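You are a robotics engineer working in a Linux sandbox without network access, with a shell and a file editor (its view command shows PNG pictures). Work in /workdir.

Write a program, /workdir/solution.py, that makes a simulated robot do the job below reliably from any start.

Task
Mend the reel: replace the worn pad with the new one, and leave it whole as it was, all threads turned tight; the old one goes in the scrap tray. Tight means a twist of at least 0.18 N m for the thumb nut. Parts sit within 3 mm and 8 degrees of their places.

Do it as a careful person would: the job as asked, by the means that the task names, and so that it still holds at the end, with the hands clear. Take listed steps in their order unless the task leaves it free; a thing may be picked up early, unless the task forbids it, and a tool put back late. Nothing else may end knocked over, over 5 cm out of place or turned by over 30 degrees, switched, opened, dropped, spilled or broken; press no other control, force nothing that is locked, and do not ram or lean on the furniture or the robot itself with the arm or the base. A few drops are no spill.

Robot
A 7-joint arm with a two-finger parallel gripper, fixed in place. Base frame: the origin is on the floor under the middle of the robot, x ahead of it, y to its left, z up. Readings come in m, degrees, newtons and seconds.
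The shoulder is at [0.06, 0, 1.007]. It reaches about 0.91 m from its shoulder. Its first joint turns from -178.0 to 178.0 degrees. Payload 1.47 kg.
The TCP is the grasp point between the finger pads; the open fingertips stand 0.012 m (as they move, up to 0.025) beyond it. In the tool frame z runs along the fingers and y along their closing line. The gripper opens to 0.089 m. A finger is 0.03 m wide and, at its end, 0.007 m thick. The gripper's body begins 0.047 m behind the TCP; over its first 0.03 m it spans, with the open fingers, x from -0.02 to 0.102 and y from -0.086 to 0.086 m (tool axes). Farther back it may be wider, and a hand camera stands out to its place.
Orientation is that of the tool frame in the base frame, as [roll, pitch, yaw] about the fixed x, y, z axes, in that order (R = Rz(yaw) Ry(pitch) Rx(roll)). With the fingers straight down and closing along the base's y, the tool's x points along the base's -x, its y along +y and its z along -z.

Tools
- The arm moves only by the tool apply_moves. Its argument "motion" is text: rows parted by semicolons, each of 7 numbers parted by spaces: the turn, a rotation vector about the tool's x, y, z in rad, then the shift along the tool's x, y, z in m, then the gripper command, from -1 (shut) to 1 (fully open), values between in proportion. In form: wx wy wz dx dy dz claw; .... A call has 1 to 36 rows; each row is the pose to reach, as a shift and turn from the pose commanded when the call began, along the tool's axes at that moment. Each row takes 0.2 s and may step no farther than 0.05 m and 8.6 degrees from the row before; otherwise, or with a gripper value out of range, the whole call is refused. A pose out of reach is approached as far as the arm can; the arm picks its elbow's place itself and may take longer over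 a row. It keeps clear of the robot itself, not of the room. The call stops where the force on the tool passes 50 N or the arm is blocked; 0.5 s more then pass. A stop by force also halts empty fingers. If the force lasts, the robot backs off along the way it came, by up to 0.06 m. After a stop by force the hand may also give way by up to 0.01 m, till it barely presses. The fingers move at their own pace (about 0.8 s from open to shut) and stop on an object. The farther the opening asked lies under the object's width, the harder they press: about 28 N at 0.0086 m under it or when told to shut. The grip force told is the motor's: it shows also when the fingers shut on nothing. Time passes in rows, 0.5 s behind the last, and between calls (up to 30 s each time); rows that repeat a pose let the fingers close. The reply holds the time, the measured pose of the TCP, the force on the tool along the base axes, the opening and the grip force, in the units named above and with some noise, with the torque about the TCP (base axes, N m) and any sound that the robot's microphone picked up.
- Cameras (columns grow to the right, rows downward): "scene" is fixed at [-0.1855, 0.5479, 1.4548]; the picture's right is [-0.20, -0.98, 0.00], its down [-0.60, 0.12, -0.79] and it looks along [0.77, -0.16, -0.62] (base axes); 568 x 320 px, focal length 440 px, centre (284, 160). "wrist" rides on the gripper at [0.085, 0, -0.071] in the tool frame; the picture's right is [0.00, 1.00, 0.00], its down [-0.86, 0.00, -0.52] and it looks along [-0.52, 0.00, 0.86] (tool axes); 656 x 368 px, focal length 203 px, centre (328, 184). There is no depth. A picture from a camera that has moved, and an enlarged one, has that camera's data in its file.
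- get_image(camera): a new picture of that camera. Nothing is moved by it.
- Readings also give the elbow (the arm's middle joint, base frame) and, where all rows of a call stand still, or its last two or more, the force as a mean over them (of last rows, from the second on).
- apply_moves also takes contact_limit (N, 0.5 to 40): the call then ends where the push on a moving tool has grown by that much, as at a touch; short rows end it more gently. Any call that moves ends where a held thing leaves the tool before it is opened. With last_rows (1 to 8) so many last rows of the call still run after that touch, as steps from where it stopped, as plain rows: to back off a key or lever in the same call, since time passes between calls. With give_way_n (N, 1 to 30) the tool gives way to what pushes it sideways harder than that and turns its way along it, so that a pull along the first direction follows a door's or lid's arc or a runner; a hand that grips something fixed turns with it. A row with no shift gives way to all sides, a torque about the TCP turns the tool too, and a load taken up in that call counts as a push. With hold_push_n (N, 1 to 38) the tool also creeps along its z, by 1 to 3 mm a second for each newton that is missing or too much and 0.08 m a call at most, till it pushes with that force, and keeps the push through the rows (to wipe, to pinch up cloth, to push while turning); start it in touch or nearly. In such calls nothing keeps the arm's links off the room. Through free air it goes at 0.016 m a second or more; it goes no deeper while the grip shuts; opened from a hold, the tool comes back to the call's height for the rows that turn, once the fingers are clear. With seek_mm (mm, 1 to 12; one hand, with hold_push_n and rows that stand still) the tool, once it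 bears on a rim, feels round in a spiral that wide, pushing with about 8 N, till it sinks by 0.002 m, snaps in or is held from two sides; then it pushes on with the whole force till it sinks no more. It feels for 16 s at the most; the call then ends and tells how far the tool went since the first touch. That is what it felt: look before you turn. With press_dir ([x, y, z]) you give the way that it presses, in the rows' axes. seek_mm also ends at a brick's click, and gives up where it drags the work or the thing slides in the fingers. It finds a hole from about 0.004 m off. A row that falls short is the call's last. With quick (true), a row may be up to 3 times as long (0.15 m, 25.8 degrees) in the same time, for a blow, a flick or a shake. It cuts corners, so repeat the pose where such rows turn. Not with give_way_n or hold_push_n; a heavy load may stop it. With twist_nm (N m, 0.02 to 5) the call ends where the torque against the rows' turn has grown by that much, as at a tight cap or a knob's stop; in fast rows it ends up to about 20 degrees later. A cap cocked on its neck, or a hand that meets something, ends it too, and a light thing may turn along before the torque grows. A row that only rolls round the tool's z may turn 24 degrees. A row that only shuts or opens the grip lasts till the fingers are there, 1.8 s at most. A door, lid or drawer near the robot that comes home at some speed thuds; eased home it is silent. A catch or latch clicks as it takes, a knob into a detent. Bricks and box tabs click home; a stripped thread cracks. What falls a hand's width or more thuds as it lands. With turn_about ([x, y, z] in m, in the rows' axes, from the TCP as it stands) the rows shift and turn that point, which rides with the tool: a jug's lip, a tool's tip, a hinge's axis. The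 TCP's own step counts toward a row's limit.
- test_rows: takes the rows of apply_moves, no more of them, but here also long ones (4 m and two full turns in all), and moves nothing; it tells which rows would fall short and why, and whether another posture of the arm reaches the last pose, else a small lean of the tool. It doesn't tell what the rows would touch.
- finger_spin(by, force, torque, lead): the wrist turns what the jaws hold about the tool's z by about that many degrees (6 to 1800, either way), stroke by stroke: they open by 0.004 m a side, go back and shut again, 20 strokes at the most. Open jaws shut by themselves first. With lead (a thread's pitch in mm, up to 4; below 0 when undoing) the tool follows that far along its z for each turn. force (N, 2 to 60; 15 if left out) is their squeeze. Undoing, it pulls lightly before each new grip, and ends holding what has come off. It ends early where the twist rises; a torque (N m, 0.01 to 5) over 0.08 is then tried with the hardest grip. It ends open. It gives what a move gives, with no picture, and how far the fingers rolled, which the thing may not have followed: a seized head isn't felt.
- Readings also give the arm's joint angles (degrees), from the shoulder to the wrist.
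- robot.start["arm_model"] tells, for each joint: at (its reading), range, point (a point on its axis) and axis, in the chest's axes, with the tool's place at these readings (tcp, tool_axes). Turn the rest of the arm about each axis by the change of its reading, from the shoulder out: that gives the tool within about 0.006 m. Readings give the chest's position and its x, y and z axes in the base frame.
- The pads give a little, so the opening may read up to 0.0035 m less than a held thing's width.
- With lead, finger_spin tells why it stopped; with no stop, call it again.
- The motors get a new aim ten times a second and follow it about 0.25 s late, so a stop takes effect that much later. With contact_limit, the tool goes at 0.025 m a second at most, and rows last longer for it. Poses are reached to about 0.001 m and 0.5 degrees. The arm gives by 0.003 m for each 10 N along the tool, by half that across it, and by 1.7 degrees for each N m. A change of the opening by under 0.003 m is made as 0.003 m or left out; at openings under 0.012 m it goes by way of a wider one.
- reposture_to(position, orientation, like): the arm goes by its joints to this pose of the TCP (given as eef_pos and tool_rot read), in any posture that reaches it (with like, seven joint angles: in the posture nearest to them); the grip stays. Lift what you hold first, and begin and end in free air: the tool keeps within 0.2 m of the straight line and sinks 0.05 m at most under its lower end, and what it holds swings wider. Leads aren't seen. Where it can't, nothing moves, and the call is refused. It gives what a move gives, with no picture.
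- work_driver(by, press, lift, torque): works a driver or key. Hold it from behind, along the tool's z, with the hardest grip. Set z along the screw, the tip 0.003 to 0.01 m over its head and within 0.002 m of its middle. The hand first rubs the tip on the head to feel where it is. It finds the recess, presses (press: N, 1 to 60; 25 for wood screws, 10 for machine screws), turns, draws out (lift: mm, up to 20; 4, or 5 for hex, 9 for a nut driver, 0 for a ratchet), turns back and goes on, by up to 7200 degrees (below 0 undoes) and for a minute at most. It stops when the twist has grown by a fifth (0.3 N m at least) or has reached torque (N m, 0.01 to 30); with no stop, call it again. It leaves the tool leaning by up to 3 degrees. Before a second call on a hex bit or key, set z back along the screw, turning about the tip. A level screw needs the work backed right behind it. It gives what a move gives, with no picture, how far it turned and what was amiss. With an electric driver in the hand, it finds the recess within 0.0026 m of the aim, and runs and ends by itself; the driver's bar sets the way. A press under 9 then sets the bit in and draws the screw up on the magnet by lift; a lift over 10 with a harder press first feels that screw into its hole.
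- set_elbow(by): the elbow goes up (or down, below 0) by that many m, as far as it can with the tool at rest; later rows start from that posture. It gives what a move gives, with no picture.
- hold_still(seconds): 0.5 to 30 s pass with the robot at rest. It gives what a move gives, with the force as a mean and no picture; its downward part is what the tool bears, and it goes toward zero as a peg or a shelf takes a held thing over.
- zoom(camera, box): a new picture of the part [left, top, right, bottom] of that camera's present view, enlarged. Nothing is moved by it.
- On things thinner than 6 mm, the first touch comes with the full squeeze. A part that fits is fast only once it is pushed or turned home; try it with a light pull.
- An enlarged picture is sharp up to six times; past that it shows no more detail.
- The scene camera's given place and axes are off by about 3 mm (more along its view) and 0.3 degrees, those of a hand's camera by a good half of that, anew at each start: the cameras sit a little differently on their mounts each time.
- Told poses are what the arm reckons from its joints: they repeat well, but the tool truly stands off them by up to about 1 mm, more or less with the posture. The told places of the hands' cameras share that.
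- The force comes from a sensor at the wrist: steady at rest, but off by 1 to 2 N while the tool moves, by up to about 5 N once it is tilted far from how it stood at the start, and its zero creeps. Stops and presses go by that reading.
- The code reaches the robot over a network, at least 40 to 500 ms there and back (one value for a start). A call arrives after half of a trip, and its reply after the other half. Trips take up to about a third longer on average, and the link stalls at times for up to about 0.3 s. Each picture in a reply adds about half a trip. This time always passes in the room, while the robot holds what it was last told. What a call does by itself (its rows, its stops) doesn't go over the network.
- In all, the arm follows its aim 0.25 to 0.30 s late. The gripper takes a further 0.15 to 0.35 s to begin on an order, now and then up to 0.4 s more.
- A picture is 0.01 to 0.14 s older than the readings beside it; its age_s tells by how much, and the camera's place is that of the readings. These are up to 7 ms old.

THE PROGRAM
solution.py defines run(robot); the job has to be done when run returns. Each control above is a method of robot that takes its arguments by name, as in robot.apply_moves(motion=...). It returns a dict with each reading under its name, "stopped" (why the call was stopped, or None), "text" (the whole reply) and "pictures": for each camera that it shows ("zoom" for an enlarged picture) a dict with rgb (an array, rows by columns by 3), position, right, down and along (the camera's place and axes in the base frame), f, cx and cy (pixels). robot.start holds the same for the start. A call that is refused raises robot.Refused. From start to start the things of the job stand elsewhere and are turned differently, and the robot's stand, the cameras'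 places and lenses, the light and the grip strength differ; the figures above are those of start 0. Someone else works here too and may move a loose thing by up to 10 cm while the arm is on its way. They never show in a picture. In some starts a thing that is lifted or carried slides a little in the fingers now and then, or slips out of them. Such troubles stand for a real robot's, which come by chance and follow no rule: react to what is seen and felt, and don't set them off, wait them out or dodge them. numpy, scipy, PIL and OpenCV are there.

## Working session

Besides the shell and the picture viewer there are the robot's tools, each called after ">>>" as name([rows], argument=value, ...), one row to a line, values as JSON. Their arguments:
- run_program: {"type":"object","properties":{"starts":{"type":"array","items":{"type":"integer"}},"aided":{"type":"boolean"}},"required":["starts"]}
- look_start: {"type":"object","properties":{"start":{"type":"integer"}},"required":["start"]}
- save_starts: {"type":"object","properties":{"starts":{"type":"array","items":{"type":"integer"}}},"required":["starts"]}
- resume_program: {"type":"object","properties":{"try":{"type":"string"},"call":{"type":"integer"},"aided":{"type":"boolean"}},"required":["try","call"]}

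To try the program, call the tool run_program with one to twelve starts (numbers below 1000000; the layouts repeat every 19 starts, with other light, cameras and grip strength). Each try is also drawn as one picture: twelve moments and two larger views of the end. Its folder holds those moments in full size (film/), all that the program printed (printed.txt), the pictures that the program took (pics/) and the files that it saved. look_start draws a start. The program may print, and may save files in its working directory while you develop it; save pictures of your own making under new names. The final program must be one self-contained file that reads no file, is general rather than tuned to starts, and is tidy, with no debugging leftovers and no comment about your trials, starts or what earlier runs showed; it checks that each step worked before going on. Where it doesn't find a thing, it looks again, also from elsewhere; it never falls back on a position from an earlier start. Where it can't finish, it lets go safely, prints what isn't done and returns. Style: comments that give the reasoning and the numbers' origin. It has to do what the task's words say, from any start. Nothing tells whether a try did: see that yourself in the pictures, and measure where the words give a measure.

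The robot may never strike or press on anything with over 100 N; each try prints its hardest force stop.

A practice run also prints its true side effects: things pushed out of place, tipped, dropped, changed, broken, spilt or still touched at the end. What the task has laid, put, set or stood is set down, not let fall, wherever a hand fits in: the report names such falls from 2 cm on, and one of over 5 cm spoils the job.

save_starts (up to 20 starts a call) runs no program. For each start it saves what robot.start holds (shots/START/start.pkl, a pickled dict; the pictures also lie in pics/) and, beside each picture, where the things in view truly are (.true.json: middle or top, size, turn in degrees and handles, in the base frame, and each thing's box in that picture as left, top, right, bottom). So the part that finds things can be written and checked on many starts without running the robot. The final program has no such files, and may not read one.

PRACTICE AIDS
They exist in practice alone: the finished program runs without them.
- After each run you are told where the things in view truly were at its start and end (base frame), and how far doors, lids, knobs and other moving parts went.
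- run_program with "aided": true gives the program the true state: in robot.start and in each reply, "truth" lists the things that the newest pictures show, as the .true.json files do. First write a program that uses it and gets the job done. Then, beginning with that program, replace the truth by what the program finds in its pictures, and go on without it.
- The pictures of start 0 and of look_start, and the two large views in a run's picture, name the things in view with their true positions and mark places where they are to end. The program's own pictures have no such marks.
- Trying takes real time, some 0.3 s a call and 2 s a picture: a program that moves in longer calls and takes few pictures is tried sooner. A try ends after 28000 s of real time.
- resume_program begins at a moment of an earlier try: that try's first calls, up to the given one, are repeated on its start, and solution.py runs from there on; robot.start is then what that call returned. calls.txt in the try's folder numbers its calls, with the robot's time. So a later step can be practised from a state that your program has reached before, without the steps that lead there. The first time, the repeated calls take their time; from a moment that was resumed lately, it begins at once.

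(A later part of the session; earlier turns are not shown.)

```bash
cd /workdir && cat src/p0_head.py src/p1_vision.py
```

```text
"""Mend the ribbon reel: take it apart, change the pad, build it up again and tighten the nut.

The reel is a stack on a spindle: pad, white flange, ribbon roll, blue flange, thumb nut.  Each
part is found by laying its known outline on the edges in a picture of the wrist camera.  The
same fit measures how a part sits in the fingers, so it can be centred over the spindle.
Lengths are in metres and angles in degrees, unless a name says otherwise.
"""
import itertools
from contextlib import suppress
from dataclasses import dataclass

import cv2
import numpy as np
from scipy.spatial.transform import Rotation

UP = np.array([0.0, 0.0, 1.0])
LEVEL = np.eye(3)
FLIP = np.diag([1.0, -1.0, -1.0])     # upside down; also a held part's axes in the tool's
SHOULDER = np.array([0.06, 0.0, 1.007])
REACH = 0.712         # from the shoulder to the wrist, 0.01 short of where the elbow locks straight
HAND = 0.246          # from the wrist to the TCP
MAX_GAP = 0.089

# Heights above the floor, from the sizes of the table and of the kit.
TABLE = 0.740
PLATE = 0.7545        # top of the reel's base plate
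TRAY_FLOOR = 0.744
SPINDLE_TOP = 0.838
THREAD_START = 0.8315  # underside of the nut where the thread lets go of it
PITCH = 0.00125       # the thread is M8

HOVER = 0.885         # TCP of the empty hand: the fingertips pass 0.02 over the reel
OVERLOOK = 1.06       # TCP for a view of the whole table, with the fingertips above the leaflet
CARRY_HIGH = 0.852    # underside of a part: clears the spindle even if the part slides by 0.01
CARRY_LOW = 0.787     # the same over the tray and the parked parts, so that a fall stays short

SIDE = 157.5          # the last joint lets the hand turn this far either way from its bearing
STROKE = 2 * SIDE     # which is a whole number of the nut's eight flats
LEAD = PITCH * STROKE / 360
TIGHT = 0.31          # N m; 0.18 is asked, a reading wavers by 0.1, and the reel turns along from 0.45


@dataclass(frozen=True)
class Shape:
    """A thing's measures, counted from the middle of its underside."""
    name: str
    half: tuple            # (radius,) of a round thing, (half length, half width) of a square one
    band: tuple            # the heights between which it is that wide
    bevel: float           # radius with which the edges of that band are rounded
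    height: float
    colour: tuple          # hue, its tolerance, least and most saturation, with the table as white
    bore: tuple = ()       # radius and height of the edge that shows of its hole
    hub: float = 0.0       # radius above the band
    seat: float = TABLE    # height of its underside in the whole reel
    opening: float = 0.0   # gap of the fingers on the way to it
    spare: float = 0.0     # height of the fingertips over its underside when it is held

    @property
    def radius(self):
        return float(np.linalg.norm(self.half))

    @property
    def width(self):
        """Where the fingers take it: flanges by the hub, the rest by the rim."""
        return 2 * (self.hub or self.radius)

    @property
    def drop(self):
        """From the TCP to its underside when it is held."""
        return fingertip(self.width) + self.spare


NUT = Shape('thumb nut', (0.01505,), (0.003, 0.0135), 0.0004, 0.015, (40, 14, 0.45, 1.1),
            bore=(0.00425, 0.0131), seat=0.824, opening=0.042, spare=0.002)
BLUE = Shape('blue flange', (0.0421,), (0, 0.003), 0.0006, 0.016, (216, 12, 0.18, 0.8),
             bore=(0.0043, 0.0148), hub=0.015, seat=0.808, opening=0.046, spare=0.006)
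ROLL = Shape('ribbon roll', (0.028,), (0, 0.0247), 0.0009, 0.025, (331, 16, 0.25, 0.9),
             bore=(0.0145, 0.0242), seat=0.783, opening=0.070, spare=0.004)
WHITE = Shape('white flange', (0.0421,), (0, 0.003), 0.0006, 0.022, (0, 180, -1, 0.3),
              bore=(0.0043, 0.0209), hub=0.012, seat=0.779, opening=0.040, spare=0.006)
WORN = Shape('worn pad', (0.0239,), (0, 0.009), 0.0009, 0.009, (20, 40, 0.0, 0.6),
             bore=(0.0044, 0.008), seat=0.770, opening=0.062, spare=0.0015)
NEW = Shape('new pad', (0.024,), (0, 0.009), 0.0009, 0.009, (33, 12, 0.24, 0.75),
            bore=(0.0044, 0.008), seat=0.770, opening=0.062, spare=0.0015)
BASE = Shape('reel', (0.0748, 0.0598), (0.001, 0.0145), 0.004, 0.030, (193, 12, 0.22, 1.1), hub=0.018)
SPINDLE = Shape('spindle', (0.004,), (0.030, 0.098), 0.0025, 0.098, (0, 180, -1, 1.1))
TRAY = Shape('scrap tray', (0.059, 0.049), (0, 0.020), 0.002, 0.020, (3, 12, 0.42, 1.1))


class Trouble(Exception):
    """A step did not work."""


# ---------------------------------------------------------------------------------- geometry
# A pose is (axes, middle of the underside).  A scene is a dict from shape to pose.

def at(place, z):
    return np.array([place[0], place[1], z], float)


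def unit(angle):
    return np.array([np.cos(np.radians(angle)), np.sin(np.radians(angle)), 0.0])


def direction(vector):
    return float(np.degrees(np.arctan2(vector[1], vector[0])))


def bearing(place):
    return direction(at(place, 0) - SHOULDER)


def apart(a, b):
    """Distance on the table, for single places or arrays of them."""
    return np.linalg.norm(np.asarray(a)[..., :2] - np.asarray(b)[..., :2], axis=-1)


def wrap(angle):
    return (angle + 180) % 360 - 180


def turn_by(rotvec):
    return cv2.Rodrigues(np.asarray(rotvec, float))[0]


def tilt_of(axes):
    return float(np.degrees(np.arccos(np.clip(axes[2, 2], -1, 1))))


def fingertip(gap):
    """How far the fingertips stand beyond the TCP: they swing on links 0.055 long."""
    return np.sqrt(0.055 ** 2 - (gap / 2 - 0.0089) ** 2) - 0.030


def circle(count):
    angles = np.linspace(0, 2 * np.pi, count, endpoint=False)
    return np.c_[np.cos(angles), np.sin(angles), np.zeros(count)]


def grid(middle, span, step):
    """A square array of places on a level; rows run along y, columns along x."""
    steps = np.arange(-round(span / step), round(span / step) + 1) * step
    return np.stack(np.broadcast_arrays(middle[0] + steps, middle[1] + steps[:, None], middle[2]), -1)


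def sag(shape, axes):
    """How far the lowest point of a tilted thing lies under the middle of its underside."""
    return shape.radius * np.hypot(*axes[:2, 2]) + shape.height * max(0.0, -axes[2, 2])


def upturned(shape, pose):
    """The pose that fills the same room with the other face on top."""
    return pose[0] @ FLIP, pose[1] + pose[0][:, 2] * shape.height


def resting(shape, pose, height):
    """How a thing comes to lie when it is let go on a level: on a face or on edge, whichever is nearer."""
    axis = pose[0][:, 2]
    axes = turn_by(np.pi / 2 * round(tilt_of(pose[0]) / 90) * unit(direction(axis) + 90))
    return axes, at(pose[1] + (axis - axes[:, 2]) * shape.height / 2, height + sag(shape, axes))


def covers(shape, pose, points, margin):
    """Which points lie over or under a thing, or within margin of it."""
    axes, origin = pose
    if len(shape.half) == 1:
        return apart(points, origin + axes[:, 2] * shape.band[1] / 2) < shape.radius + margin
    return (abs((points - origin) @ axes[:, :2]) < np.add(shape.half, margin)).all(-1)


def tilts(angles, count, sweep=360):
    """Attitudes that are tilted by these angles toward count directions."""
    return [turn_by(np.radians(angle) * unit(sweep * i / count)) for angle in angles for i in range(count)]


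YAWS = [turn_by(UP * np.radians(yaw)) for yaw in range(0, 180, 6)]
ASKEW = tilts((1,), 1)[0]     # a guess that is not quite level has its height and tilt fitted too


# ---------------------------------------------------------------------------------- pictures

def white_of(picture):
    """The colour cast of a camera: most bright, pale pixels are the grey table or paper."""
    pixels = np.asarray(picture['rgb'], np.float32).reshape(-1, 3)
    high, low = pixels.max(1), pixels.min(1)
    pale = (high - low < 0.3 * high) & (high >= np.percentile(high, 60)) & (high < 250)
    return np.median(pixels[pale], 0) if pale.sum() > 200 else np.full(3, 200, np.float32)


def sample(image, pixels, outside=None):
    """The image's values at a (rows, columns, 2) array of pixel places."""
    pixels = (pixels - 0.5).astype(np.float32)
    mode = cv2.BORDER_REPLICATE if outside is None else cv2.BORDER_CONSTANT
    return cv2.remap(image, pixels[..., 0], pixels[..., 1], cv2.INTER_LINEAR,
                     borderMode=mode, borderValue=(outside or 0,) * 3)


def contrast(change, colour):
    """A change of colour relative to the colour.  Hue counts threefold, mere shade once."""
    size = np.linalg.norm(colour + 6, axis=-1, keepdims=True)
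    change = change / size
    shade = (change * (colour + 6) / size).sum(-1)
    return np.sqrt(shade ** 2 + 9 * np.maximum((change ** 2).sum(-1) - shade ** 2, 0))


class View:
    """A picture with its camera.  hand is (TCP, tool axes, gap) if the camera rides on the hand."""

    def __init__(self, picture, white, hand=None, mount=(0,) * 6):
        self.rgb = np.asarray(picture['rgb'], np.float32)
        self.white, self.hand = white, hand
        self.f, self.centre = picture['f'], np.array([picture['cx'], picture['cy']])
        self.told = (np.array(picture['position'], float),
                     np.array([picture['right'], picture['down'], picture['along']], float).T)
        self.maps = {}
        self.remount(mount)

    def remount(self, mount):
        """Correct the camera's told pose by a shift and a turn (rad) in tool axes."""
        self.eye, self.axes = self.told
        if self.hand:
            tool = self.hand[1]
            self.eye, self.axes = self.eye + tool @ mount[:3], turn_by(tool @ mount[3:6]) @ self.axes

    def depth(self, points):
        return np.maximum((points - self.eye) @ self.axes[:, 2], 1e-3)

    def pixel(self, points):
        return self.centre + self.f * ((points - self.eye) @ self.axes[:, :2]) / self.depth(points)[..., None]

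    def shows(self, points):
        """Which points lie in the picture and not behind the fingers or the palm."""
        pixels = self.pixel(points)
        shown = ((pixels > 4) & (pixels < np.array(self.rgb.shape[1::-1]) - 4)).all(-1)
        if self.hand:
            tcp, tool, gap = self.hand
            points, eye = (points - tcp) @ tool, (self.eye - tcp) @ tool
            for x in (-0.012, 0, 0.012):      # where the line of sight passes the fingers' edges and middle
                share = np.clip((x - points[..., 0]) / (eye[0] - points[..., 0] + 1e-9), 0, 1)
                hit = points + share[..., None] * (eye - points)
                back = fingertip(gap) + 0.0015 - hit[..., 2]
                out = abs(hit[..., 1]) - gap / 2 + 0.0012
                finger = (back > 0) & (out > 0) & (out < 0.011 + np.maximum(0, back - 0.012))
                shown &= ~((abs(hit[..., 0]) < 0.0135) & (finger | (hit[..., 2] < -0.045)))
        return shown

    def blurred(self, sigma):
        sigma = round(sigma, 1)
        if sigma not in self.maps:
            self.maps[sigma] = cv2.GaussianBlur(self.rgb, (0, 0), sigma)
        return self.maps[sigma]

    def likeness(self, shape):
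        """For each pixel, from 0 to 1, how well it has the thing's colour."""
        if shape not in self.maps:
            balanced = (self.blurred(0.8) / self.white).astype(np.float32)
            hue, saturation, value = cv2.split(cv2.cvtColor(balanced, cv2.COLOR_RGB2HSV))
            middle, tolerance, least, most = shape.colour
            margins = [1 + (tolerance - abs(wrap(hue - middle))) / 8,
                       (saturation - least) / 0.08, (most - saturation) / 0.08]
            if shape in (WHITE, WORN):        # these two are told from the rest by their brightness
                margins.append((value - 0.35 if shape is WHITE else 0.65 - value) / 0.1)
            self.maps[shape] = np.clip(np.min(margins, 0), 0, 1).astype(np.float32)
        return self.maps[shape]


# ---------------------------------------------------------------------------------- outlines

def silhouette(shape, eye):
    """Points and outward normals where lines of sight graze the band, in the thing's own axes."""
    (low, high), bevel = shape.band, shape.bevel
    if len(shape.half) == 1:
        out = circle(int(np.clip(shape.radius / 0.0003, 20, 72)))
        rim = shape.radius * out
    else:                                     # four straight sides, without the rounded corners
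        half = at(shape.half, 0)
        out = np.repeat(circle(4).round(), 20, 0)
        along = np.cross(UP, out) * np.tile(np.linspace(-1, 1, 20), 4)[:, None]
        rim = out * half + along * (half - 0.012)
    sight = eye - rim - UP * (low + high) / 2
    normals = abs(sight[:, 2:]) * out - np.sign(sight[:, 2:]) * (sight * out).sum(1)[:, None] * UP
    normals /= np.linalg.norm(normals, axis=1, keepdims=True) + 1e-12
    points = rim + bevel * (normals - out) + UP * np.where(normals[:, 2:] > 0, high - bevel, low + bevel)
    if len(shape.half) == 1 and np.hypot(*eye[:2]) > 1.2 * shape.radius:
        heights = np.arange(low + 0.002, high - 0.001, 0.002)[:, None]      # the two sides of its wall
        aside = np.degrees(np.arccos(shape.radius / np.hypot(*eye[:2])))
        for side in (unit(direction(eye) + aside), unit(direction(eye) - aside)):
            points = np.r_[points, shape.radius * side + heights * UP]
            normals = np.r_[normals, side + 0 * heights]
    return points, normals


def hidden(points, eye, radius, low, high):
    """Which points an upright cylinder about the origin hides from the eye."""
    if not radius:
        return np.zeros(len(points), bool)
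    sight = eye - points
    rise = np.where(abs(sight[:, 2:]) < 1e-9, 1e-9, sight[:, 2:])
    first, last = np.clip(np.sort(([low, high] - points[:, 2:]) / rise, 1), 0, 1).T
    nearest = -(points * sight)[:, :2].sum(1) / ((sight[:, :2] ** 2).sum(1) + 1e-12)
    nearest = points + np.clip(nearest, first, last)[:, None] * sight
    return (last > first) & (np.hypot(*nearest[:, :2].T) < radius + 0.001)


def outline(view, shape, scene, bore=True):
    """The edge points (own axes) that no thing of the scene hides, and their normals in the picture."""
    axes, origin = scene[shape]
    eye = (view.eye - origin) @ axes
    points, normals = silhouette(shape, eye)
    clear = ~hidden(points, eye, shape.hub, shape.band[1], shape.height)
    if bore and shape.bore and eye[2] > 0.04:
        out = circle(24)
        edge = shape.bore[0] * out + shape.bore[1] * UP
        across = np.cross(np.cross(UP, out), eye - edge)
        points, normals, clear = np.r_[points, edge], np.r_[normals, across], np.r_[clear, [True] * 24]
    for other, (other_axes, other_origin) in scene.items():
        if other is not shape:
            there = (points @ axes.T + origin - other_origin) @ other_axes
            from_there = (view.eye - other_origin) @ other_axes
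            if len(other.half) == 1:
                clear &= ~hidden(there, from_there, other.radius, *other.band)
            clear &= ~hidden(there, from_there, other.hub, other.band[1], other.height + 0.0005)
    normals = normals[clear] @ axes.T @ view.axes[:, :2]
    return points[clear], normals / (np.linalg.norm(normals, axis=1, keepdims=True) + 1e-12)


def find_edges(view, points, normals, reach):
    """The clearest edge within reach across each outline point: its pixel, its weight, its noise."""
    scale = view.f / np.median(view.depth(points))
    sigma, width = max(0.8, 0.00022 * scale), max(reach * scale, 1.5)
    steps = np.linspace(-width, width, 2 * int(np.ceil(2 * width / sigma)) + 3)
    pixels, image = view.pixel(points), view.blurred(sigma)
    line = pixels[:, None] + steps[:, None] * normals[:, None]
    outer, inner = sample(image, line + sigma * normals[:, None]), sample(image, line - sigma * normals[:, None])
    edge = contrast(outer - inner, (outer + inner).mean(1, keepdims=True) / 2)
    left, mid, right = edge[:, :-2], edge[:, 1:-1], edge[:, 2:]
    peak = (mid >= left) & (mid >= right)
    best = np.arange(len(points)), (np.sqrt(mid) * peak * (1 - 0.5 * (steps[1:-1] / width) ** 2)).argmax(1)
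    left, mid, right = left[best], mid[best], right[best]
    between = np.clip(0.5 * (right - left) / (2 * mid - left - right + 1e-9), -1, 1)     # top of the parabola
    offset = steps[1:-1][best[1]] + between * (steps[1] - steps[0])
    weight = np.clip(mid / 0.12, 0, 1) * peak[best] * (mid > 0.02)
    return pixels + offset[:, None] * normals, weight, max(0.00018, 0.3 / scale)


def fit(views, scene_of, spread, reach, mounted=False):
    """Move a scene till its outlines lie on the edges in the views.

    scene_of(x) builds the scene from numbers that are expected within spread of zero.  With
    mounted, the first six of them correct the camera.  Returns x and, for each thing, the
    share of its outline that was met by an edge.
    """
    spread = np.asarray(spread, float)
    x = np.zeros(len(spread))

    def place(x):
        for view in views if mounted else ():
            view.remount(x)
        return scene_of(x)

    def misses(x):
        scene, result = place(x), []
        for view, shape, points, normals, pixels, _, noise in found:
            points = points @ scene[shape][0].T + scene[shape][1]
            miss = ((view.pixel(points) - pixels) * normals).sum(1) * view.depth(points) / view.f
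            result.append(miss / max(noise, reach / 4))
        return result

    for reach in np.geomspace(reach, 0.0007, int(2.5 + 2.5 * np.log(reach / 0.0007))):
        scene, found = place(x), []
        for view, shape in itertools.product(views, scene):
            points, normals = outline(view, shape, scene)
            there = points @ scene[shape][0].T + scene[shape][1]
            shown = view.shows(there)
            if shown.sum() > 5:
                found.append((view, shape, points[shown], normals[shown],
                              *find_edges(view, there[shown], normals[shown], reach)))
        if not found:
            return x, dict.fromkeys(scene, 0.0)
        # Neighbouring points err alike, so ten of them count as one measurement against the spread.
        weight = 0.1 * np.concatenate([entry[5] for entry in found])
        for _ in range(3):                    # Gauss-Newton, with stray edges weighted down
            miss = np.concatenate(misses(x))
            slope = np.array([np.concatenate(misses(x + 1e-3 * d)) - miss for d in np.diag(spread)]) / 1e-3
            weighted = slope * weight / (1 + miss ** 2)
            x = x - spread * np.linalg.solve(weighted @ slope.T + np.eye(len(x)), weighted @ miss + x / spread)
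    met = {shape: [] for shape in scene}
    for entry, miss in zip(found, misses(x)):
        met[entry[1]].extend((abs(miss) < 3) & (entry[5] > 0.25))
    return x, {shape: sum(hits) / max(len(hits), 30) for shape, hits in met.items()}


def search(view, shape, middle, span, turns=(LEVEL,), count=4):
    """The likeliest poses of a thing that rests at middle's height within span of it, best first.

    Each place is scored by the share of the outline that has the thing's colour just inside
    and a clear edge.  The outline changes slowly with the place, so a tile shares one.
    """
    likeness, image, found = view.likeness(shape), view.blurred(0.8), []
    for tile in grid(middle, span, 0.06).reshape(-1, 3):
        near = grid(tile + UP * shape.band[1], 0.03 + shape.radius / 2, 0.005)
        if (apart(tile, SHOULDER) > REACH + 0.1
                or (sample(likeness, view.pixel(near), 0) * view.shows(near)).sum() < 6):
            continue
        inset = max(0.002, 1.6 * view.depth(tile) / view.f)
        shifts = grid((0, 0, 0), 0.03, inset * 1.25).reshape(-1, 3)
        inset *= view.f / view.depth(tile)
        for axes in turns:
            origin = tile + UP * sag(shape, axes)
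            points, normals = outline(view, shape, {shape: (axes, origin)}, bore=False)
            points, normals = points[::3] @ axes.T + origin + shifts[:, None], normals[::3] * inset
            pixels, shown = view.pixel(points), view.shows(points)
            inside, outside = sample(image, pixels - normals), sample(image, pixels + normals)
            edge = np.clip(contrast(outside - inside, (outside + inside) / 2) / 0.15, 0, 1)
            proof = edge * sample(likeness, pixels - normals) * shown
            if shape is WHITE:                # it has the table's colour, but is brighter
                proof *= inside.sum(-1) > outside.sum(-1)
            elif shape is not WORN:           # a clear colour has to end at the outline
                proof *= 1 - 0.7 * sample(likeness, pixels + normals)
            score = proof.sum(1) / np.maximum(shown.sum(1), 0.7 * shown.shape[1])
            found.append((score.max(), (axes, origin + shifts[score.argmax()])))
    best = []
    for score, pose in sorted(found, key=lambda entry: -entry[0]):
        if score > 0.3 and all(apart(pose[1], other[1]) > 0.02 for _, other in best):
            best.append((score, pose))
    return best[:count]
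```

```bash
cd /workdir && cat src/p2_table.py src/p3_arm.py
```

```text
# ---------------------------------------------------------------------------------- the table

class Table:
    """A map of the table round the reel: where it is bare, and where something tall may stand."""
    CELL, SPAN = 0.003, 0.54

    def __init__(self, reel):
        self.places = grid(at(reel, TABLE), self.SPAN, self.CELL)
        self.beside_reel = abs(apart(self.places, reel) - 0.15) < 0.05
        self.bare = np.zeros(self.places.shape[:2], bool)       # in any picture so far
        self.harmless = apart(self.places, reel) < 0.125        # the things of the job, and the floor
        self.colour = None

    def add(self, view):
        """Bare table is the smooth, evenly coloured stretch that reaches up to the reel."""
        image = np.log(view.blurred(1.0) + 8)     # in logarithms a shadow changes all channels alike
        slope = np.hypot(cv2.Sobel(image, -1, 1, 0), cv2.Sobel(image, -1, 0, 1)).max(-1) / 8
        pixels = view.pixel(self.places)
        smooth = view.shows(self.places) & (sample(slope, pixels) < 0.03)
        colour = sample(image, pixels)
        if self.colour is None:
            if (smooth & self.beside_reel).sum() < 100:
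                return
            self.colour = np.median(colour[smooth & self.beside_reel], 0)
        change = colour - self.colour
        shade = change.mean(-1)
        plain = smooth & (np.linalg.norm(change - shade[..., None], axis=-1) < 0.16) & (shade > -0.9)
        count, labels = cv2.connectedComponents(cv2.erode(plain.astype(np.uint8), None), connectivity=4)
        votes = np.bincount(labels[self.beside_reel | self.bare], minlength=count)
        if count > 1 and votes[1:].max() > 0:
            self.bare |= labels == votes[1:].argmax() + 1
        # Between the robot and the nearest bare place in each direction there is only floor.
        offset = self.places - SHOULDER
        ray = np.degrees(np.arctan2(offset[..., 1], offset[..., 0])).astype(int)
        radius, nearest = apart(self.places, SHOULDER), np.full(361, np.inf)
        np.minimum.at(nearest, ray[self.bare], radius[self.bare])
        self.harmless |= (radius < nearest[ray]) & (nearest[ray] < 0.6)

    def note(self, shape, pose):
        self.harmless |= covers(shape, pose, self.places, 0.03)

    def block(self, place, radius):
        self.bare &= apart(self.places, place) > radius

    def lookup(self, layer, points):
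        cells = np.round((points - self.places[0, 0])[..., :2] / self.CELL).astype(int)
        column, row = np.moveaxis(np.clip(cells, 0, len(layer) - 1), -1, 0)
        return layer[row, column]

    def cluttered(self, points):
        return ~self.lookup(self.bare | self.harmless, points)

    def surrounds(self, shape, place):
        """True things lie on the table; the parts drawn on the leaflet have paper round them."""
        return self.cluttered(place + circle(24) * (shape.radius + 0.025)).mean() < 0.6

    def room(self, layer):
        """For every third cell, the distance to the nearest cell outside the layer."""
        distance = cv2.distanceTransform(np.pad(layer, 1).astype(np.uint8), cv2.DIST_L2, 5)
        return self.CELL * distance[1:-1:3, 1:-1:3].ravel()

    def spots(self, parts, scene):
        """A place to park each part: near the reel, with room for the fingers and the hand."""
        bare = self.bare.copy()
        for shape, pose in scene.items():
            bare &= ~covers(shape, pose, self.places, 0.022 if shape in (NEW, NUT, ROLL) else 0.004)
        places, room = self.places[::3, ::3].reshape(-1, 3), self.room(bare)
        from_reel, radius = apart(places, scene[BASE][1]), apart(places, SHOULDER)
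        # The palm reaches 0.1 to the side, and the arm is best not stretched.
        cost = (from_reel + 4 * np.maximum(0, 0.1 - self.room(self.bare | self.harmless))
                + 2 * np.maximum(0, radius - 0.61) + 2 * np.maximum(0, 0.07 - self.room(self.bare)))
        allowed = (from_reel > 0.14) & (radius > 0.28) & (radius < 0.665)
        need = {part: max(part.radius, part.opening / 2 + 0.010) for part in parts}
        plans = []
        for order in itertools.permutations(parts):
            plan = {}
            for part in order:
                free = allowed & (room > need[part] + 0.006)
                for other, index in plan.items():
                    distance = max(need[part] + other.radius, need[other] + part.radius) + 0.018
                    free &= apart(places, places[index]) > distance
                if free.any():
                    plan[part] = np.where(free, cost, np.inf).argmin()
            if len(plan) == len(parts):
                plans.append(plan)
        if not plans:
            raise Trouble('there is no bare place for the ' + ' and the '.join(part.name for part in parts))
        best = min(plans, key=lambda plan: cost[list(plan.values())].sum())
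        return {part: places[index] for part, index in best.items()}


# ---------------------------------------------------------------------------------- the arm

def hand_axes(heading, lean=0.0):
    """Fingers down, the camera's side toward heading; a lean above zero raises that side."""
    return Rotation.from_euler('yxz', [lean, 180, heading], degrees=True).as_matrix()


def overreach(tcp, axes):
    return np.linalg.norm(tcp - HAND * axes[:, 2] - SHOULDER) - REACH


def within_reach(tcp, axes=FLIP):
    """The place, drawn toward the robot as far as the wrist needs it."""
    wrist = tcp - HAND * axes[:, 2]
    radius = np.sqrt(REACH ** 2 - (wrist[2] - SHOULDER[2]) ** 2)
    return tcp - unit(bearing(wrist)) * max(0.0, apart(wrist, SHOULDER) - radius)


class Arm:
    """Moves in the base frame, and takes pictures with the wrist camera."""

    def __init__(self, robot):
        self.robot, self.reply = robot, robot.start
        self.aim, self.aim_axes = self.tcp, self.axes       # the commanded pose, which rows start from
        self.opening = self.gap
        self.part = None                                    # what the fingers hold
        self.cramped = False                                # the posture has kept the hand from a place
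        self.white = white_of(robot.start['pictures']['wrist'])
        self.mount = np.zeros(6)
        self.lens = self.view(robot.start['pictures']['wrist'])

    @property
    def tcp(self):
        return np.array(self.reply['eef_pos'], float)

    @property
    def axes(self):
        return Rotation.from_euler('xyz', self.reply['tool_rot'], degrees=True).as_matrix()

    @property
    def gap(self):
        return self.reply['finger_gap']

    @property
    def heading(self):
        """Counted on from the bearing, so that turning between two headings avoids the joint's stop."""
        return bearing(self.aim) + wrap(direction(self.aim_axes[:, 1]) + 90 - bearing(self.aim))

    @property
    def lean(self):
        return float(np.degrees(np.arctan2(self.aim_axes[2, 0], -self.aim_axes[2, 2])))

    def call(self, control, **arguments):
        try:
            return getattr(self.robot, control)(**arguments)
        except self.robot.Refused as refusal:
            raise Trouble('the robot refused a call (%s)' % refusal) from refusal

    def view(self, picture):
        return View(picture, self.white, (self.tcp, self.axes, self.gap), self.mount)

    def look(self, points=None):
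        """A new picture; enlarged round the given points, if any."""
        if points is None:
            return self.view(self.call('get_image', camera='wrist')['pictures']['wrist'])
        tcp, axes, _ = self.lens.hand
        pixels = self.lens.pixel((points - self.tcp) @ self.axes @ axes.T + tcp)
        size = np.array(self.lens.rgb.shape[1::-1])
        low, high = np.clip(pixels.min(0), 0, size), np.clip(pixels.max(0), 0, size)
        half = size / 2 * np.clip(((high - low) / size).max(), 1 / 6, 1)
        middle = np.clip((low + high) / 2, half, size - half)
        box = [int(round(v)) for v in (*(middle - half), *(middle + half))]
        return self.view(self.call('zoom', camera='wrist', box=box)['pictures']['zoom'])

    def send(self, rows, gap=None, **options):
        """Run rows of (turn, shift) in tool axes.  Returns whether they ran to their end."""
        if gap is not None:
            self.opening = gap
        claw = np.clip(2 * self.opening / MAX_GAP - 1, -1, 1)
        motion = '; '.join(' '.join('%.5f' % value for value in (*row, claw)) for row in rows)
        goal, axes = self.aim + self.aim_axes @ rows[-1][3:], self.aim_axes @ turn_by(rows[-1][:3])
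        self.reply = self.call('apply_moves', motion=motion, **options)
        stop, short = self.reply['stopped'] or '', 'out of reach' in self.reply['text']
        if "row's line" in stop and not np.any(rows[-1][:3]):       # a touch leaves the aim on its line
            way = (goal - self.aim) / np.linalg.norm(goal - self.aim)
            self.aim = self.aim + way * ((self.tcp - self.aim) @ way)
        elif stop or short:
            self.aim, self.aim_axes = self.tcp, self.axes
        elif 'hold_push_n' in options:
            self.aim, self.aim_axes = self.tcp if 'seek_mm' in options else at(goal, self.tcp[2]), axes
        elif np.linalg.norm(self.reply['contact_force']) > 2.5:     # a load holds the arm off its aim
            self.aim, self.aim_axes = goal, axes
        else:                                 # let the readings keep this reckoning from drifting
            self.aim = goal + 0.3 * (self.tcp - goal)
            self.aim_axes = axes @ turn_by(0.3 * Rotation.from_matrix(axes.T @ self.axes).as_rotvec())
        if self.part and (self.gap < 0.7 * self.part.width or 'left the tool' in stop):
            part, self.part = self.part, None
            raise Trouble('the %s slipped out of the fingers' % part.name)
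        return not (stop or short)

    def move(self, *places, heading=None, lean=0.0, step=0.04, **options):
        """Go through free air along straight lines, turning the wrist evenly on the way."""
        path = np.array([self.aim, *places])
        along = np.r_[0, np.cumsum(np.linalg.norm(np.diff(path, axis=0), axis=1) + 1e-6)]
        first = np.array([self.heading - bearing(path[0]), self.lean])
        last = np.array([(self.heading if heading is None else heading) - bearing(path[-1]), lean])

        def poses(start, end, count):
            lengths = np.linspace(start, end, count + 1)
            places = np.array([np.interp(lengths, along, values) for values in path.T]).T
            angles = first + lengths[:, None] / along[-1] * (last - first)
            return np.c_[places, angles + [(bearing(place), 0) for place in places]]

        way = []
        for start, end in zip(along, along[1:]):        # a row may turn 8.6 degrees
            fastest = np.linalg.norm(np.diff(poses(start, end, 10)[:, 3:], axis=0), axis=1).max() * 10
            way.extend(poses(start, end, int(max((end - start) / step, fastest / 7.5)) + 1)[1:])
        for pose in way[:-1]:                           # a leaning hand swings the wrist out as it turns
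            pose[:3] = within_reach(pose[:3], hand_axes(*pose[3:]))
        for batch in np.array_split(way, len(way) // 23 + 1):       # a call stays under half a turn
            rows = [[*Rotation.from_matrix(self.aim_axes.T @ hand_axes(*pose[3:])).as_rotvec(),
                     *((pose[:3] - self.aim) @ self.aim_axes)] for pose in batch]
            if not self.send(rows, **options):
                if self.reply['stopped']:
                    raise Trouble('the hand met something on its way')
                if np.linalg.norm(path[-1] - self.tcp) > 0.004 or tilt_of(hand_axes(*way[-1][3:]).T @ self.axes) > 2:
                    self.cramped = True
                    raise Trouble('the arm fell short of a place')

    def straighten(self):
        """Go by the joints to a posture with the elbow bent and upright, high over the table.

        Rows can't leave a posture with the elbow locked straight, and an elbow that is swung
        far to the side winds the first joint up to its stop as the arm reaches out.
        """
        front, height = bearing(self.tcp), max(self.tcp[2], OVERLOOK)
        for radius in (0.5, 0.3):             # a wide swing of the elbow needs the arm drawn in
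            place = at(SHOULDER + min(radius, apart(self.tcp, SHOULDER)) * unit(front), height)
            with suppress(Trouble):
                self.rise(0.93)
                self.move(place, lean=self.lean)
            with suppress(Trouble):
                self.reply = self.call('reposture_to', position=place.tolist(), orientation=[180, 0, wrap(front + 120)],
                                       like=[front, 0, 0, 100, 0, 80, -120])
                self.aim, self.aim_axes, self.cramped = self.tcp, self.axes, False
                return

    def rise(self, height=HOVER):
        if self.aim[2] < height - 0.002:
            self.move(within_reach(at(self.aim, height), self.aim_axes), lean=self.lean)

    def feel(self, place, force):
        """Go slowly toward a place.  Returns whether the tool met that force on the way."""
        shift = (place - self.aim) @ self.aim_axes
        count = int(np.clip(np.ceil(np.linalg.norm(shift) / 0.004), 2, 36))
        return not self.send([[0, 0, 0, *(shift * i / count)] for i in range(1, count + 1)], contact_limit=force)

    def grip(self, gap):
        self.send([[0.0] * 6], gap=gap)

    def release(self, gap):
        self.part = None
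        self.grip(gap)

    def turn(self, angle, sink=0.0, gap=None, step=22.6, **options):
        """Roll about the tool's axis (above zero screws in), after setting the fingers if asked."""
        count = int(abs(angle) / step) + 1
        rows = [[0, 0, np.radians(angle) * i / count, 0, 0, sink * i / count]
                for i in range(gap is None, count + 1)]
        return self.send(rows, gap=gap, **options)

    def wiggle(self, radius):
        """From a touch, circle outward with a light push (1 mm is 3 N), so that a bore finds its peg."""
        rows = [[0, 0, 0, *(radius * min(1, i / 16) * unit(45 * i))[:2], 0.001] for i in range(1, 25)]
        self.send(rows + [[0, 0, 0, 0, 0, 0.001]])
        # Then follow what the peg pushes sideways, or the bore rubs; the arm gives 0.15 mm a newton.
        self.send([[0, 0, 0, *(0.00015 * at(self.reply['contact_force'], 0) @ self.aim_axes)]])
```

```bash
cd /workdir && cat src/p4_bench.py
```

```text
# ---------------------------------------------------------------------------------- seeing

FOUND = 0.6                           # share of an outline that has to lie on edges; clutter gives less
LIKELY = 0.45                         # share that is worth a closer look, or bears out what was felt
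SURE = 0.85                           # share from which no better fit is looked for


def cage(shape, pose, margin):
    """Points round a thing, to aim an enlarged picture at."""
    ring = circle(12) * (shape.radius + margin)
    return np.r_[ring - UP * margin, ring + UP * (shape.band[1] + margin)] @ pose[0].T + pose[1]


def shows_boss(view, pose):
    """Whether the nut's upper face has the rim of the boss on it, which belongs underneath."""
    out = circle(24) @ pose[0].T
    points = pose[1] + pose[0][:, 2] * NUT.band[1] + 0.0085 * out
    normals = view.pixel(points + 0.001 * out) - view.pixel(points)
    _, weights, _ = find_edges(view, points, normals / np.linalg.norm(normals, axis=1, keepdims=True), 0.0018)
    return np.median(weights) > 0.8           # a rim gives 1, grain on the plain face less than half


class Bench:
    """What is known of the things, and the ways to look at them."""

    def __init__(self, robot):
        self.arm = Arm(robot)
        self.stack = [WORN, WHITE, ROLL, BLUE, NUT]     # what is on the spindle, from below
        self.nut_level = NUT.seat                       # where the nut is expected on its thread
        self.poses = {}                                 # of all things but the held one
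        self.hold = None                                # pose of the held part in the tool's frame
        self.table = None

    @property
    def reel(self):
        return self.poses[BASE][1]

    @property
    def held(self):
        """The held part's pose."""
        return self.arm.axes @ self.hold[0], self.arm.tcp + self.arm.axes @ self.hold[1]

    @property
    def underside(self):
        return self.held[1][2] - sag(self.arm.part, self.held[0])

    def others(self, shapes):
        """The rest of the things, which may hide these."""
        scene = {shape: pose for shape, pose in self.poses.items() if shape not in shapes}
        return {**scene, self.arm.part: self.held} if self.arm.part else scene

    def fit_reel(self, views, pose, reach, top=0.0003, mounted=False):
        """Measure the base and the stack on it; top is how far the top part's height is in doubt.

        Returns how well each thing fits, or None if the reel is not there.
        """
        heights = [self.nut_level if part is NUT else part.seat for part in self.stack]
        # The parts have 0.3 mm of play on the spindle, the roll has 1 mm on the hub.
        play = [0.001 if part is ROLL else 0.0003 for part in self.stack for _ in 'xy']
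        spread = [0.002] * 3 + [0.004] * 3 if mounted else []       # the camera's stated errors
        rest = {self.arm.part: self.held} if self.arm.part else {}

        def scene_of(x):
            x = x[len(spread):]
            base = turn_by(UP * x[2]) @ pose[0], pose[1] + at(x, 0)
            scene = {BASE: base, SPINDLE: base}
            for i, part in enumerate(self.stack):
                lift = x[3] if part is self.stack[-1] else 0
                scene[part] = LEVEL, base[1] + at(x[4 + 2 * i:], heights[i] + lift - TABLE)
            return {**scene, **rest}

        x, met = fit(views, scene_of, spread + [0.004, 0.004, 0.06, top] + play, reach, mounted)
        # A highlight can spoil a side of the plate; then a clear fit of what stands on it bears it out.
        if met[BASE] < (LIKELY if max(met[shape] for shape in [SPINDLE, *self.stack]) > SURE else FOUND):
            return None
        self.poses.update({shape: pose for shape, pose in scene_of(x).items() if shape not in rest})
        if mounted:
            self.arm.mount = x[:6]
        return met

    def look_at_reel(self):
        return self.arm.look(np.r_[cage(BASE, self.poses[BASE], -0.02), [at(self.reel, SPINDLE_TOP + 0.02)]])

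    def see_reel(self, top=0.0003):
        """Measure the reel anew; it is loose, so it is searched for if it isn't where it was."""
        if met := self.fit_reel([self.look_at_reel()], self.poses[BASE], 0.004, top):
            return met
        for higher in (False, True):
            view = self.overlook(self.reel) if higher else self.arm.look()
            for _, pose in search(view, BASE, self.reel, 0.12, YAWS):
                if self.fit_reel([view], pose, 0.008):
                    raise Trouble('the reel has been moved')
        raise Trouble('the reel is not to be seen')

    def see_held(self):
        """Measure how the part sits in the fingers.  Returns whether it was seen there."""
        arm, part, (axes, origin) = self.arm, self.arm.part, self.hold
        view, tcp, tool = arm.look(cage(part, self.held, 0.008)), arm.tcp, arm.axes
        results = []
        # The fingers fix it along their closing line; it may slide along them, and swing between them.
        slides = (0, 0), (0, 0.003), (0.002, 0), (-0.002, 0), (0, 0.006), (0, 0.009), (0, -0.003)
        for swing, slide in itertools.product((0, 0.12, -0.12, 0.25, -0.25), slides):
            def hold_of(x, swing=swing, start=origin + [slide[0], 0, slide[1]]):
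                return turn_by([x[3], x[4] + swing, 0]) @ axes, start + x[:3]

            x, met = fit([view], lambda x: {part: (tool @ hold_of(x)[0], tcp + tool @ hold_of(x)[1])},
                         [0.002, 0.001, 0.002, 0.01, 0.03], 0.003)
            results.append((met[part], hold_of(x)))
            if met[part] > SURE:
                break
        share, hold = max(results, key=lambda result: result[0])
        if share >= FOUND:
            self.hold = hold
        return share >= FOUND

    def recognise(self, view, shape, guesses, least=FOUND):
        """The poses at which a thing's outline fits, from (score, pose) guesses; best first."""
        found, rest = [], self.others([shape])
        for score, (axes, origin) in guesses:
            near = {other: pose for other, pose in rest.items() if apart(pose[1], origin) < 0.07}
            firm = axes[2, 2] > 0.9999                  # a level thing rests at a known height
            loose = [0.0003, 0.003, 0.003] if firm else [0.006, 0.12, 0.12]

            def pose_of(x):
                return turn_by([x[4], x[5], x[2]]) @ axes, origin + x[[0, 1, 3]]

            x, met = fit([view], lambda x: {shape: pose_of(x), **near}, [0.004, 0.004, 0.05] + loose,
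                         max(0.003 if firm else 0.006, 3 * view.depth(origin) / view.f))
            if met[shape] >= least and score >= 0.45:
                pose = pose_of(x * [1, 1, 1, 0, 0, 0]) if firm else pose_of(x)
                found.append((met[shape] + score + 0.15 * firm, pose))      # a tilt has to prove itself
                if met[shape] > SURE and firm:
                    break
        return [pose for _, pose in sorted(found, key=lambda entry: -entry[0])]

    def candidates(self, view, shape, middle, span, least=FOUND):
        """Where a thing may be in a view: lying flat, or else as a fall may have left it."""
        def on_table(guesses):
            return [guess for guess in guesses if self.table.surrounds(shape, guess[1][1])]

        flat = search(view, shape, at(middle, TABLE), span, YAWS if shape is TRAY else [LEVEL])
        yield from self.recognise(view, shape, on_table(flat), max(least, 0.7))
        if shape is TRAY:
            return
        attitudes = [LEVEL] + tilts((12, 24, 36), 8) + ([] if shape.hub else tilts((90,), 12, 180))
        guesses = search(view, shape, at(middle, TABLE), span, attitudes)
        # At the reel it may lean steeply against the stack, lie on it, or hang on the spindle.
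        guesses += search(view, shape, at(self.reel, PLATE), 0.06, attitudes + tilts((48, 60), 12), count=2)
        tops = [part.seat + part.band[1] for part in self.stack[-1:]]
        for height in (shape.seat, 0.820, THREAD_START, *tops):         # 0.820: the spindle has a ledge
            guesses += search(view, shape, at(self.reel, height), 0.06, attitudes[:9], count=1)
        guesses = [(score, (ASKEW @ axes, origin)) for score, (axes, origin) in on_table(guesses)]
        yield from self.recognise(view, shape, guesses, least)

    def overlook(self, place):
        """A view from high up, with the camera on the robot's side of the place, looking outward."""
        arm = self.arm
        arm.rise(0.93 if arm.part else HOVER)
        arm.move(within_reach(at(place, OVERLOOK) - 0.14 * unit(bearing(place))), heading=bearing(place) + 155)
        view = arm.look()
        if self.table:
            self.table.add(view)
        return view

    def hunt(self, shape, middle):
        """Candidates for a thing's pose from one overlook after another."""
        aside = unit(bearing(self.reel) + 90)
        for place in (middle, self.reel - 0.15 * aside, self.reel + 0.15 * aside, self.reel - 0.32 * aside):
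            view = self.overlook(place)
            yield from itertools.islice(self.candidates(view, shape, place, 0.42, LIKELY), 3)

    def find_reel(self):
        """The fixed camera suggests where to look first; then the wrist camera sweeps round."""
        arm, picture = self.arm, self.arm.robot.start['pictures']['scene']
        places = [place for place, _ in self.reels_in(View(picture, white_of(picture)))]
        front = bearing(arm.tcp)
        places += [SHOULDER + 0.5 * unit(front + turn) for turn in (0, 40, 80, 40, 0, -40, -80)]
        for place in places:
            picture = self.overlook(place)
            arm.white = picture.white = white_of({'rgb': picture.rgb})
            for place, axes in self.reels_in(picture):
                if self.fit_reel([picture], (axes, place), 0.008):
                    return
        raise Trouble('the reel was not found')

    @staticmethod
    def reels_in(view):
        """Blue discs with a teal plate under them, as (place, plate's axes); best first."""
        found = []
        for disc, (_, place) in search(view, BLUE, at(SHOULDER, BLUE.seat), 0.78):
            for plate, (axes, middle) in search(view, BASE, at(place, TABLE), 0, YAWS, count=1):
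                found.append((disc + plate - 10 * apart(place, middle), at(place, TABLE), axes))
        return [entry[1:] for entry in sorted(found, key=lambda entry: -entry[0])]

    def survey(self):
        """Map the table from two sides, since the fingers hide some of it; find the pad and the tray."""
        self.table = Table(self.reel)
        aside = 0.08 * unit(bearing(self.reel) + 90)
        views = [self.overlook(self.reel - aside), self.overlook(self.reel + aside)]
        for shape in (NEW, TRAY):
            guesses = [(score, pose, view) for view in views for score, pose in
                       search(view, shape, self.reel, 0.48, YAWS if shape is TRAY else [LEVEL])
                       if score > 0.55 and self.table.surrounds(shape, pose[1])]
            guesses = [pose for _, pose, _ in sorted(guesses, key=lambda guess: -guess[0])]
            pose = next(itertools.chain(guesses, self.hunt(shape, self.reel)), None)
            if pose is None:
                raise Trouble('the %s was not found' % shape.name)
            self.poses[shape] = pose
            self.table.note(shape, pose)

    def calibrate(self):
        """See the reel from four headings: it stays put, so what seems to move is the camera's error."""
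        arm = self.arm
        arm.move(within_reach(at(self.reel, 0.95)), at(self.reel, 0.90), heading=bearing(self.reel) + SIDE)
        points = np.r_[cage(BLUE, self.poses[BLUE], 0.012), cage(NUT, self.poses[NUT], 0.005)]
        views = [arm.look(points)]
        for _ in range(3):
            arm.turn(2 * SIDE / 3)
            views.append(arm.look(points))
        met = self.fit_reel(views, self.poses[BASE], 0.006, mounted=True)
        if not met or met[BLUE] < FOUND:
            raise Trouble('the views of the reel do not agree')
```

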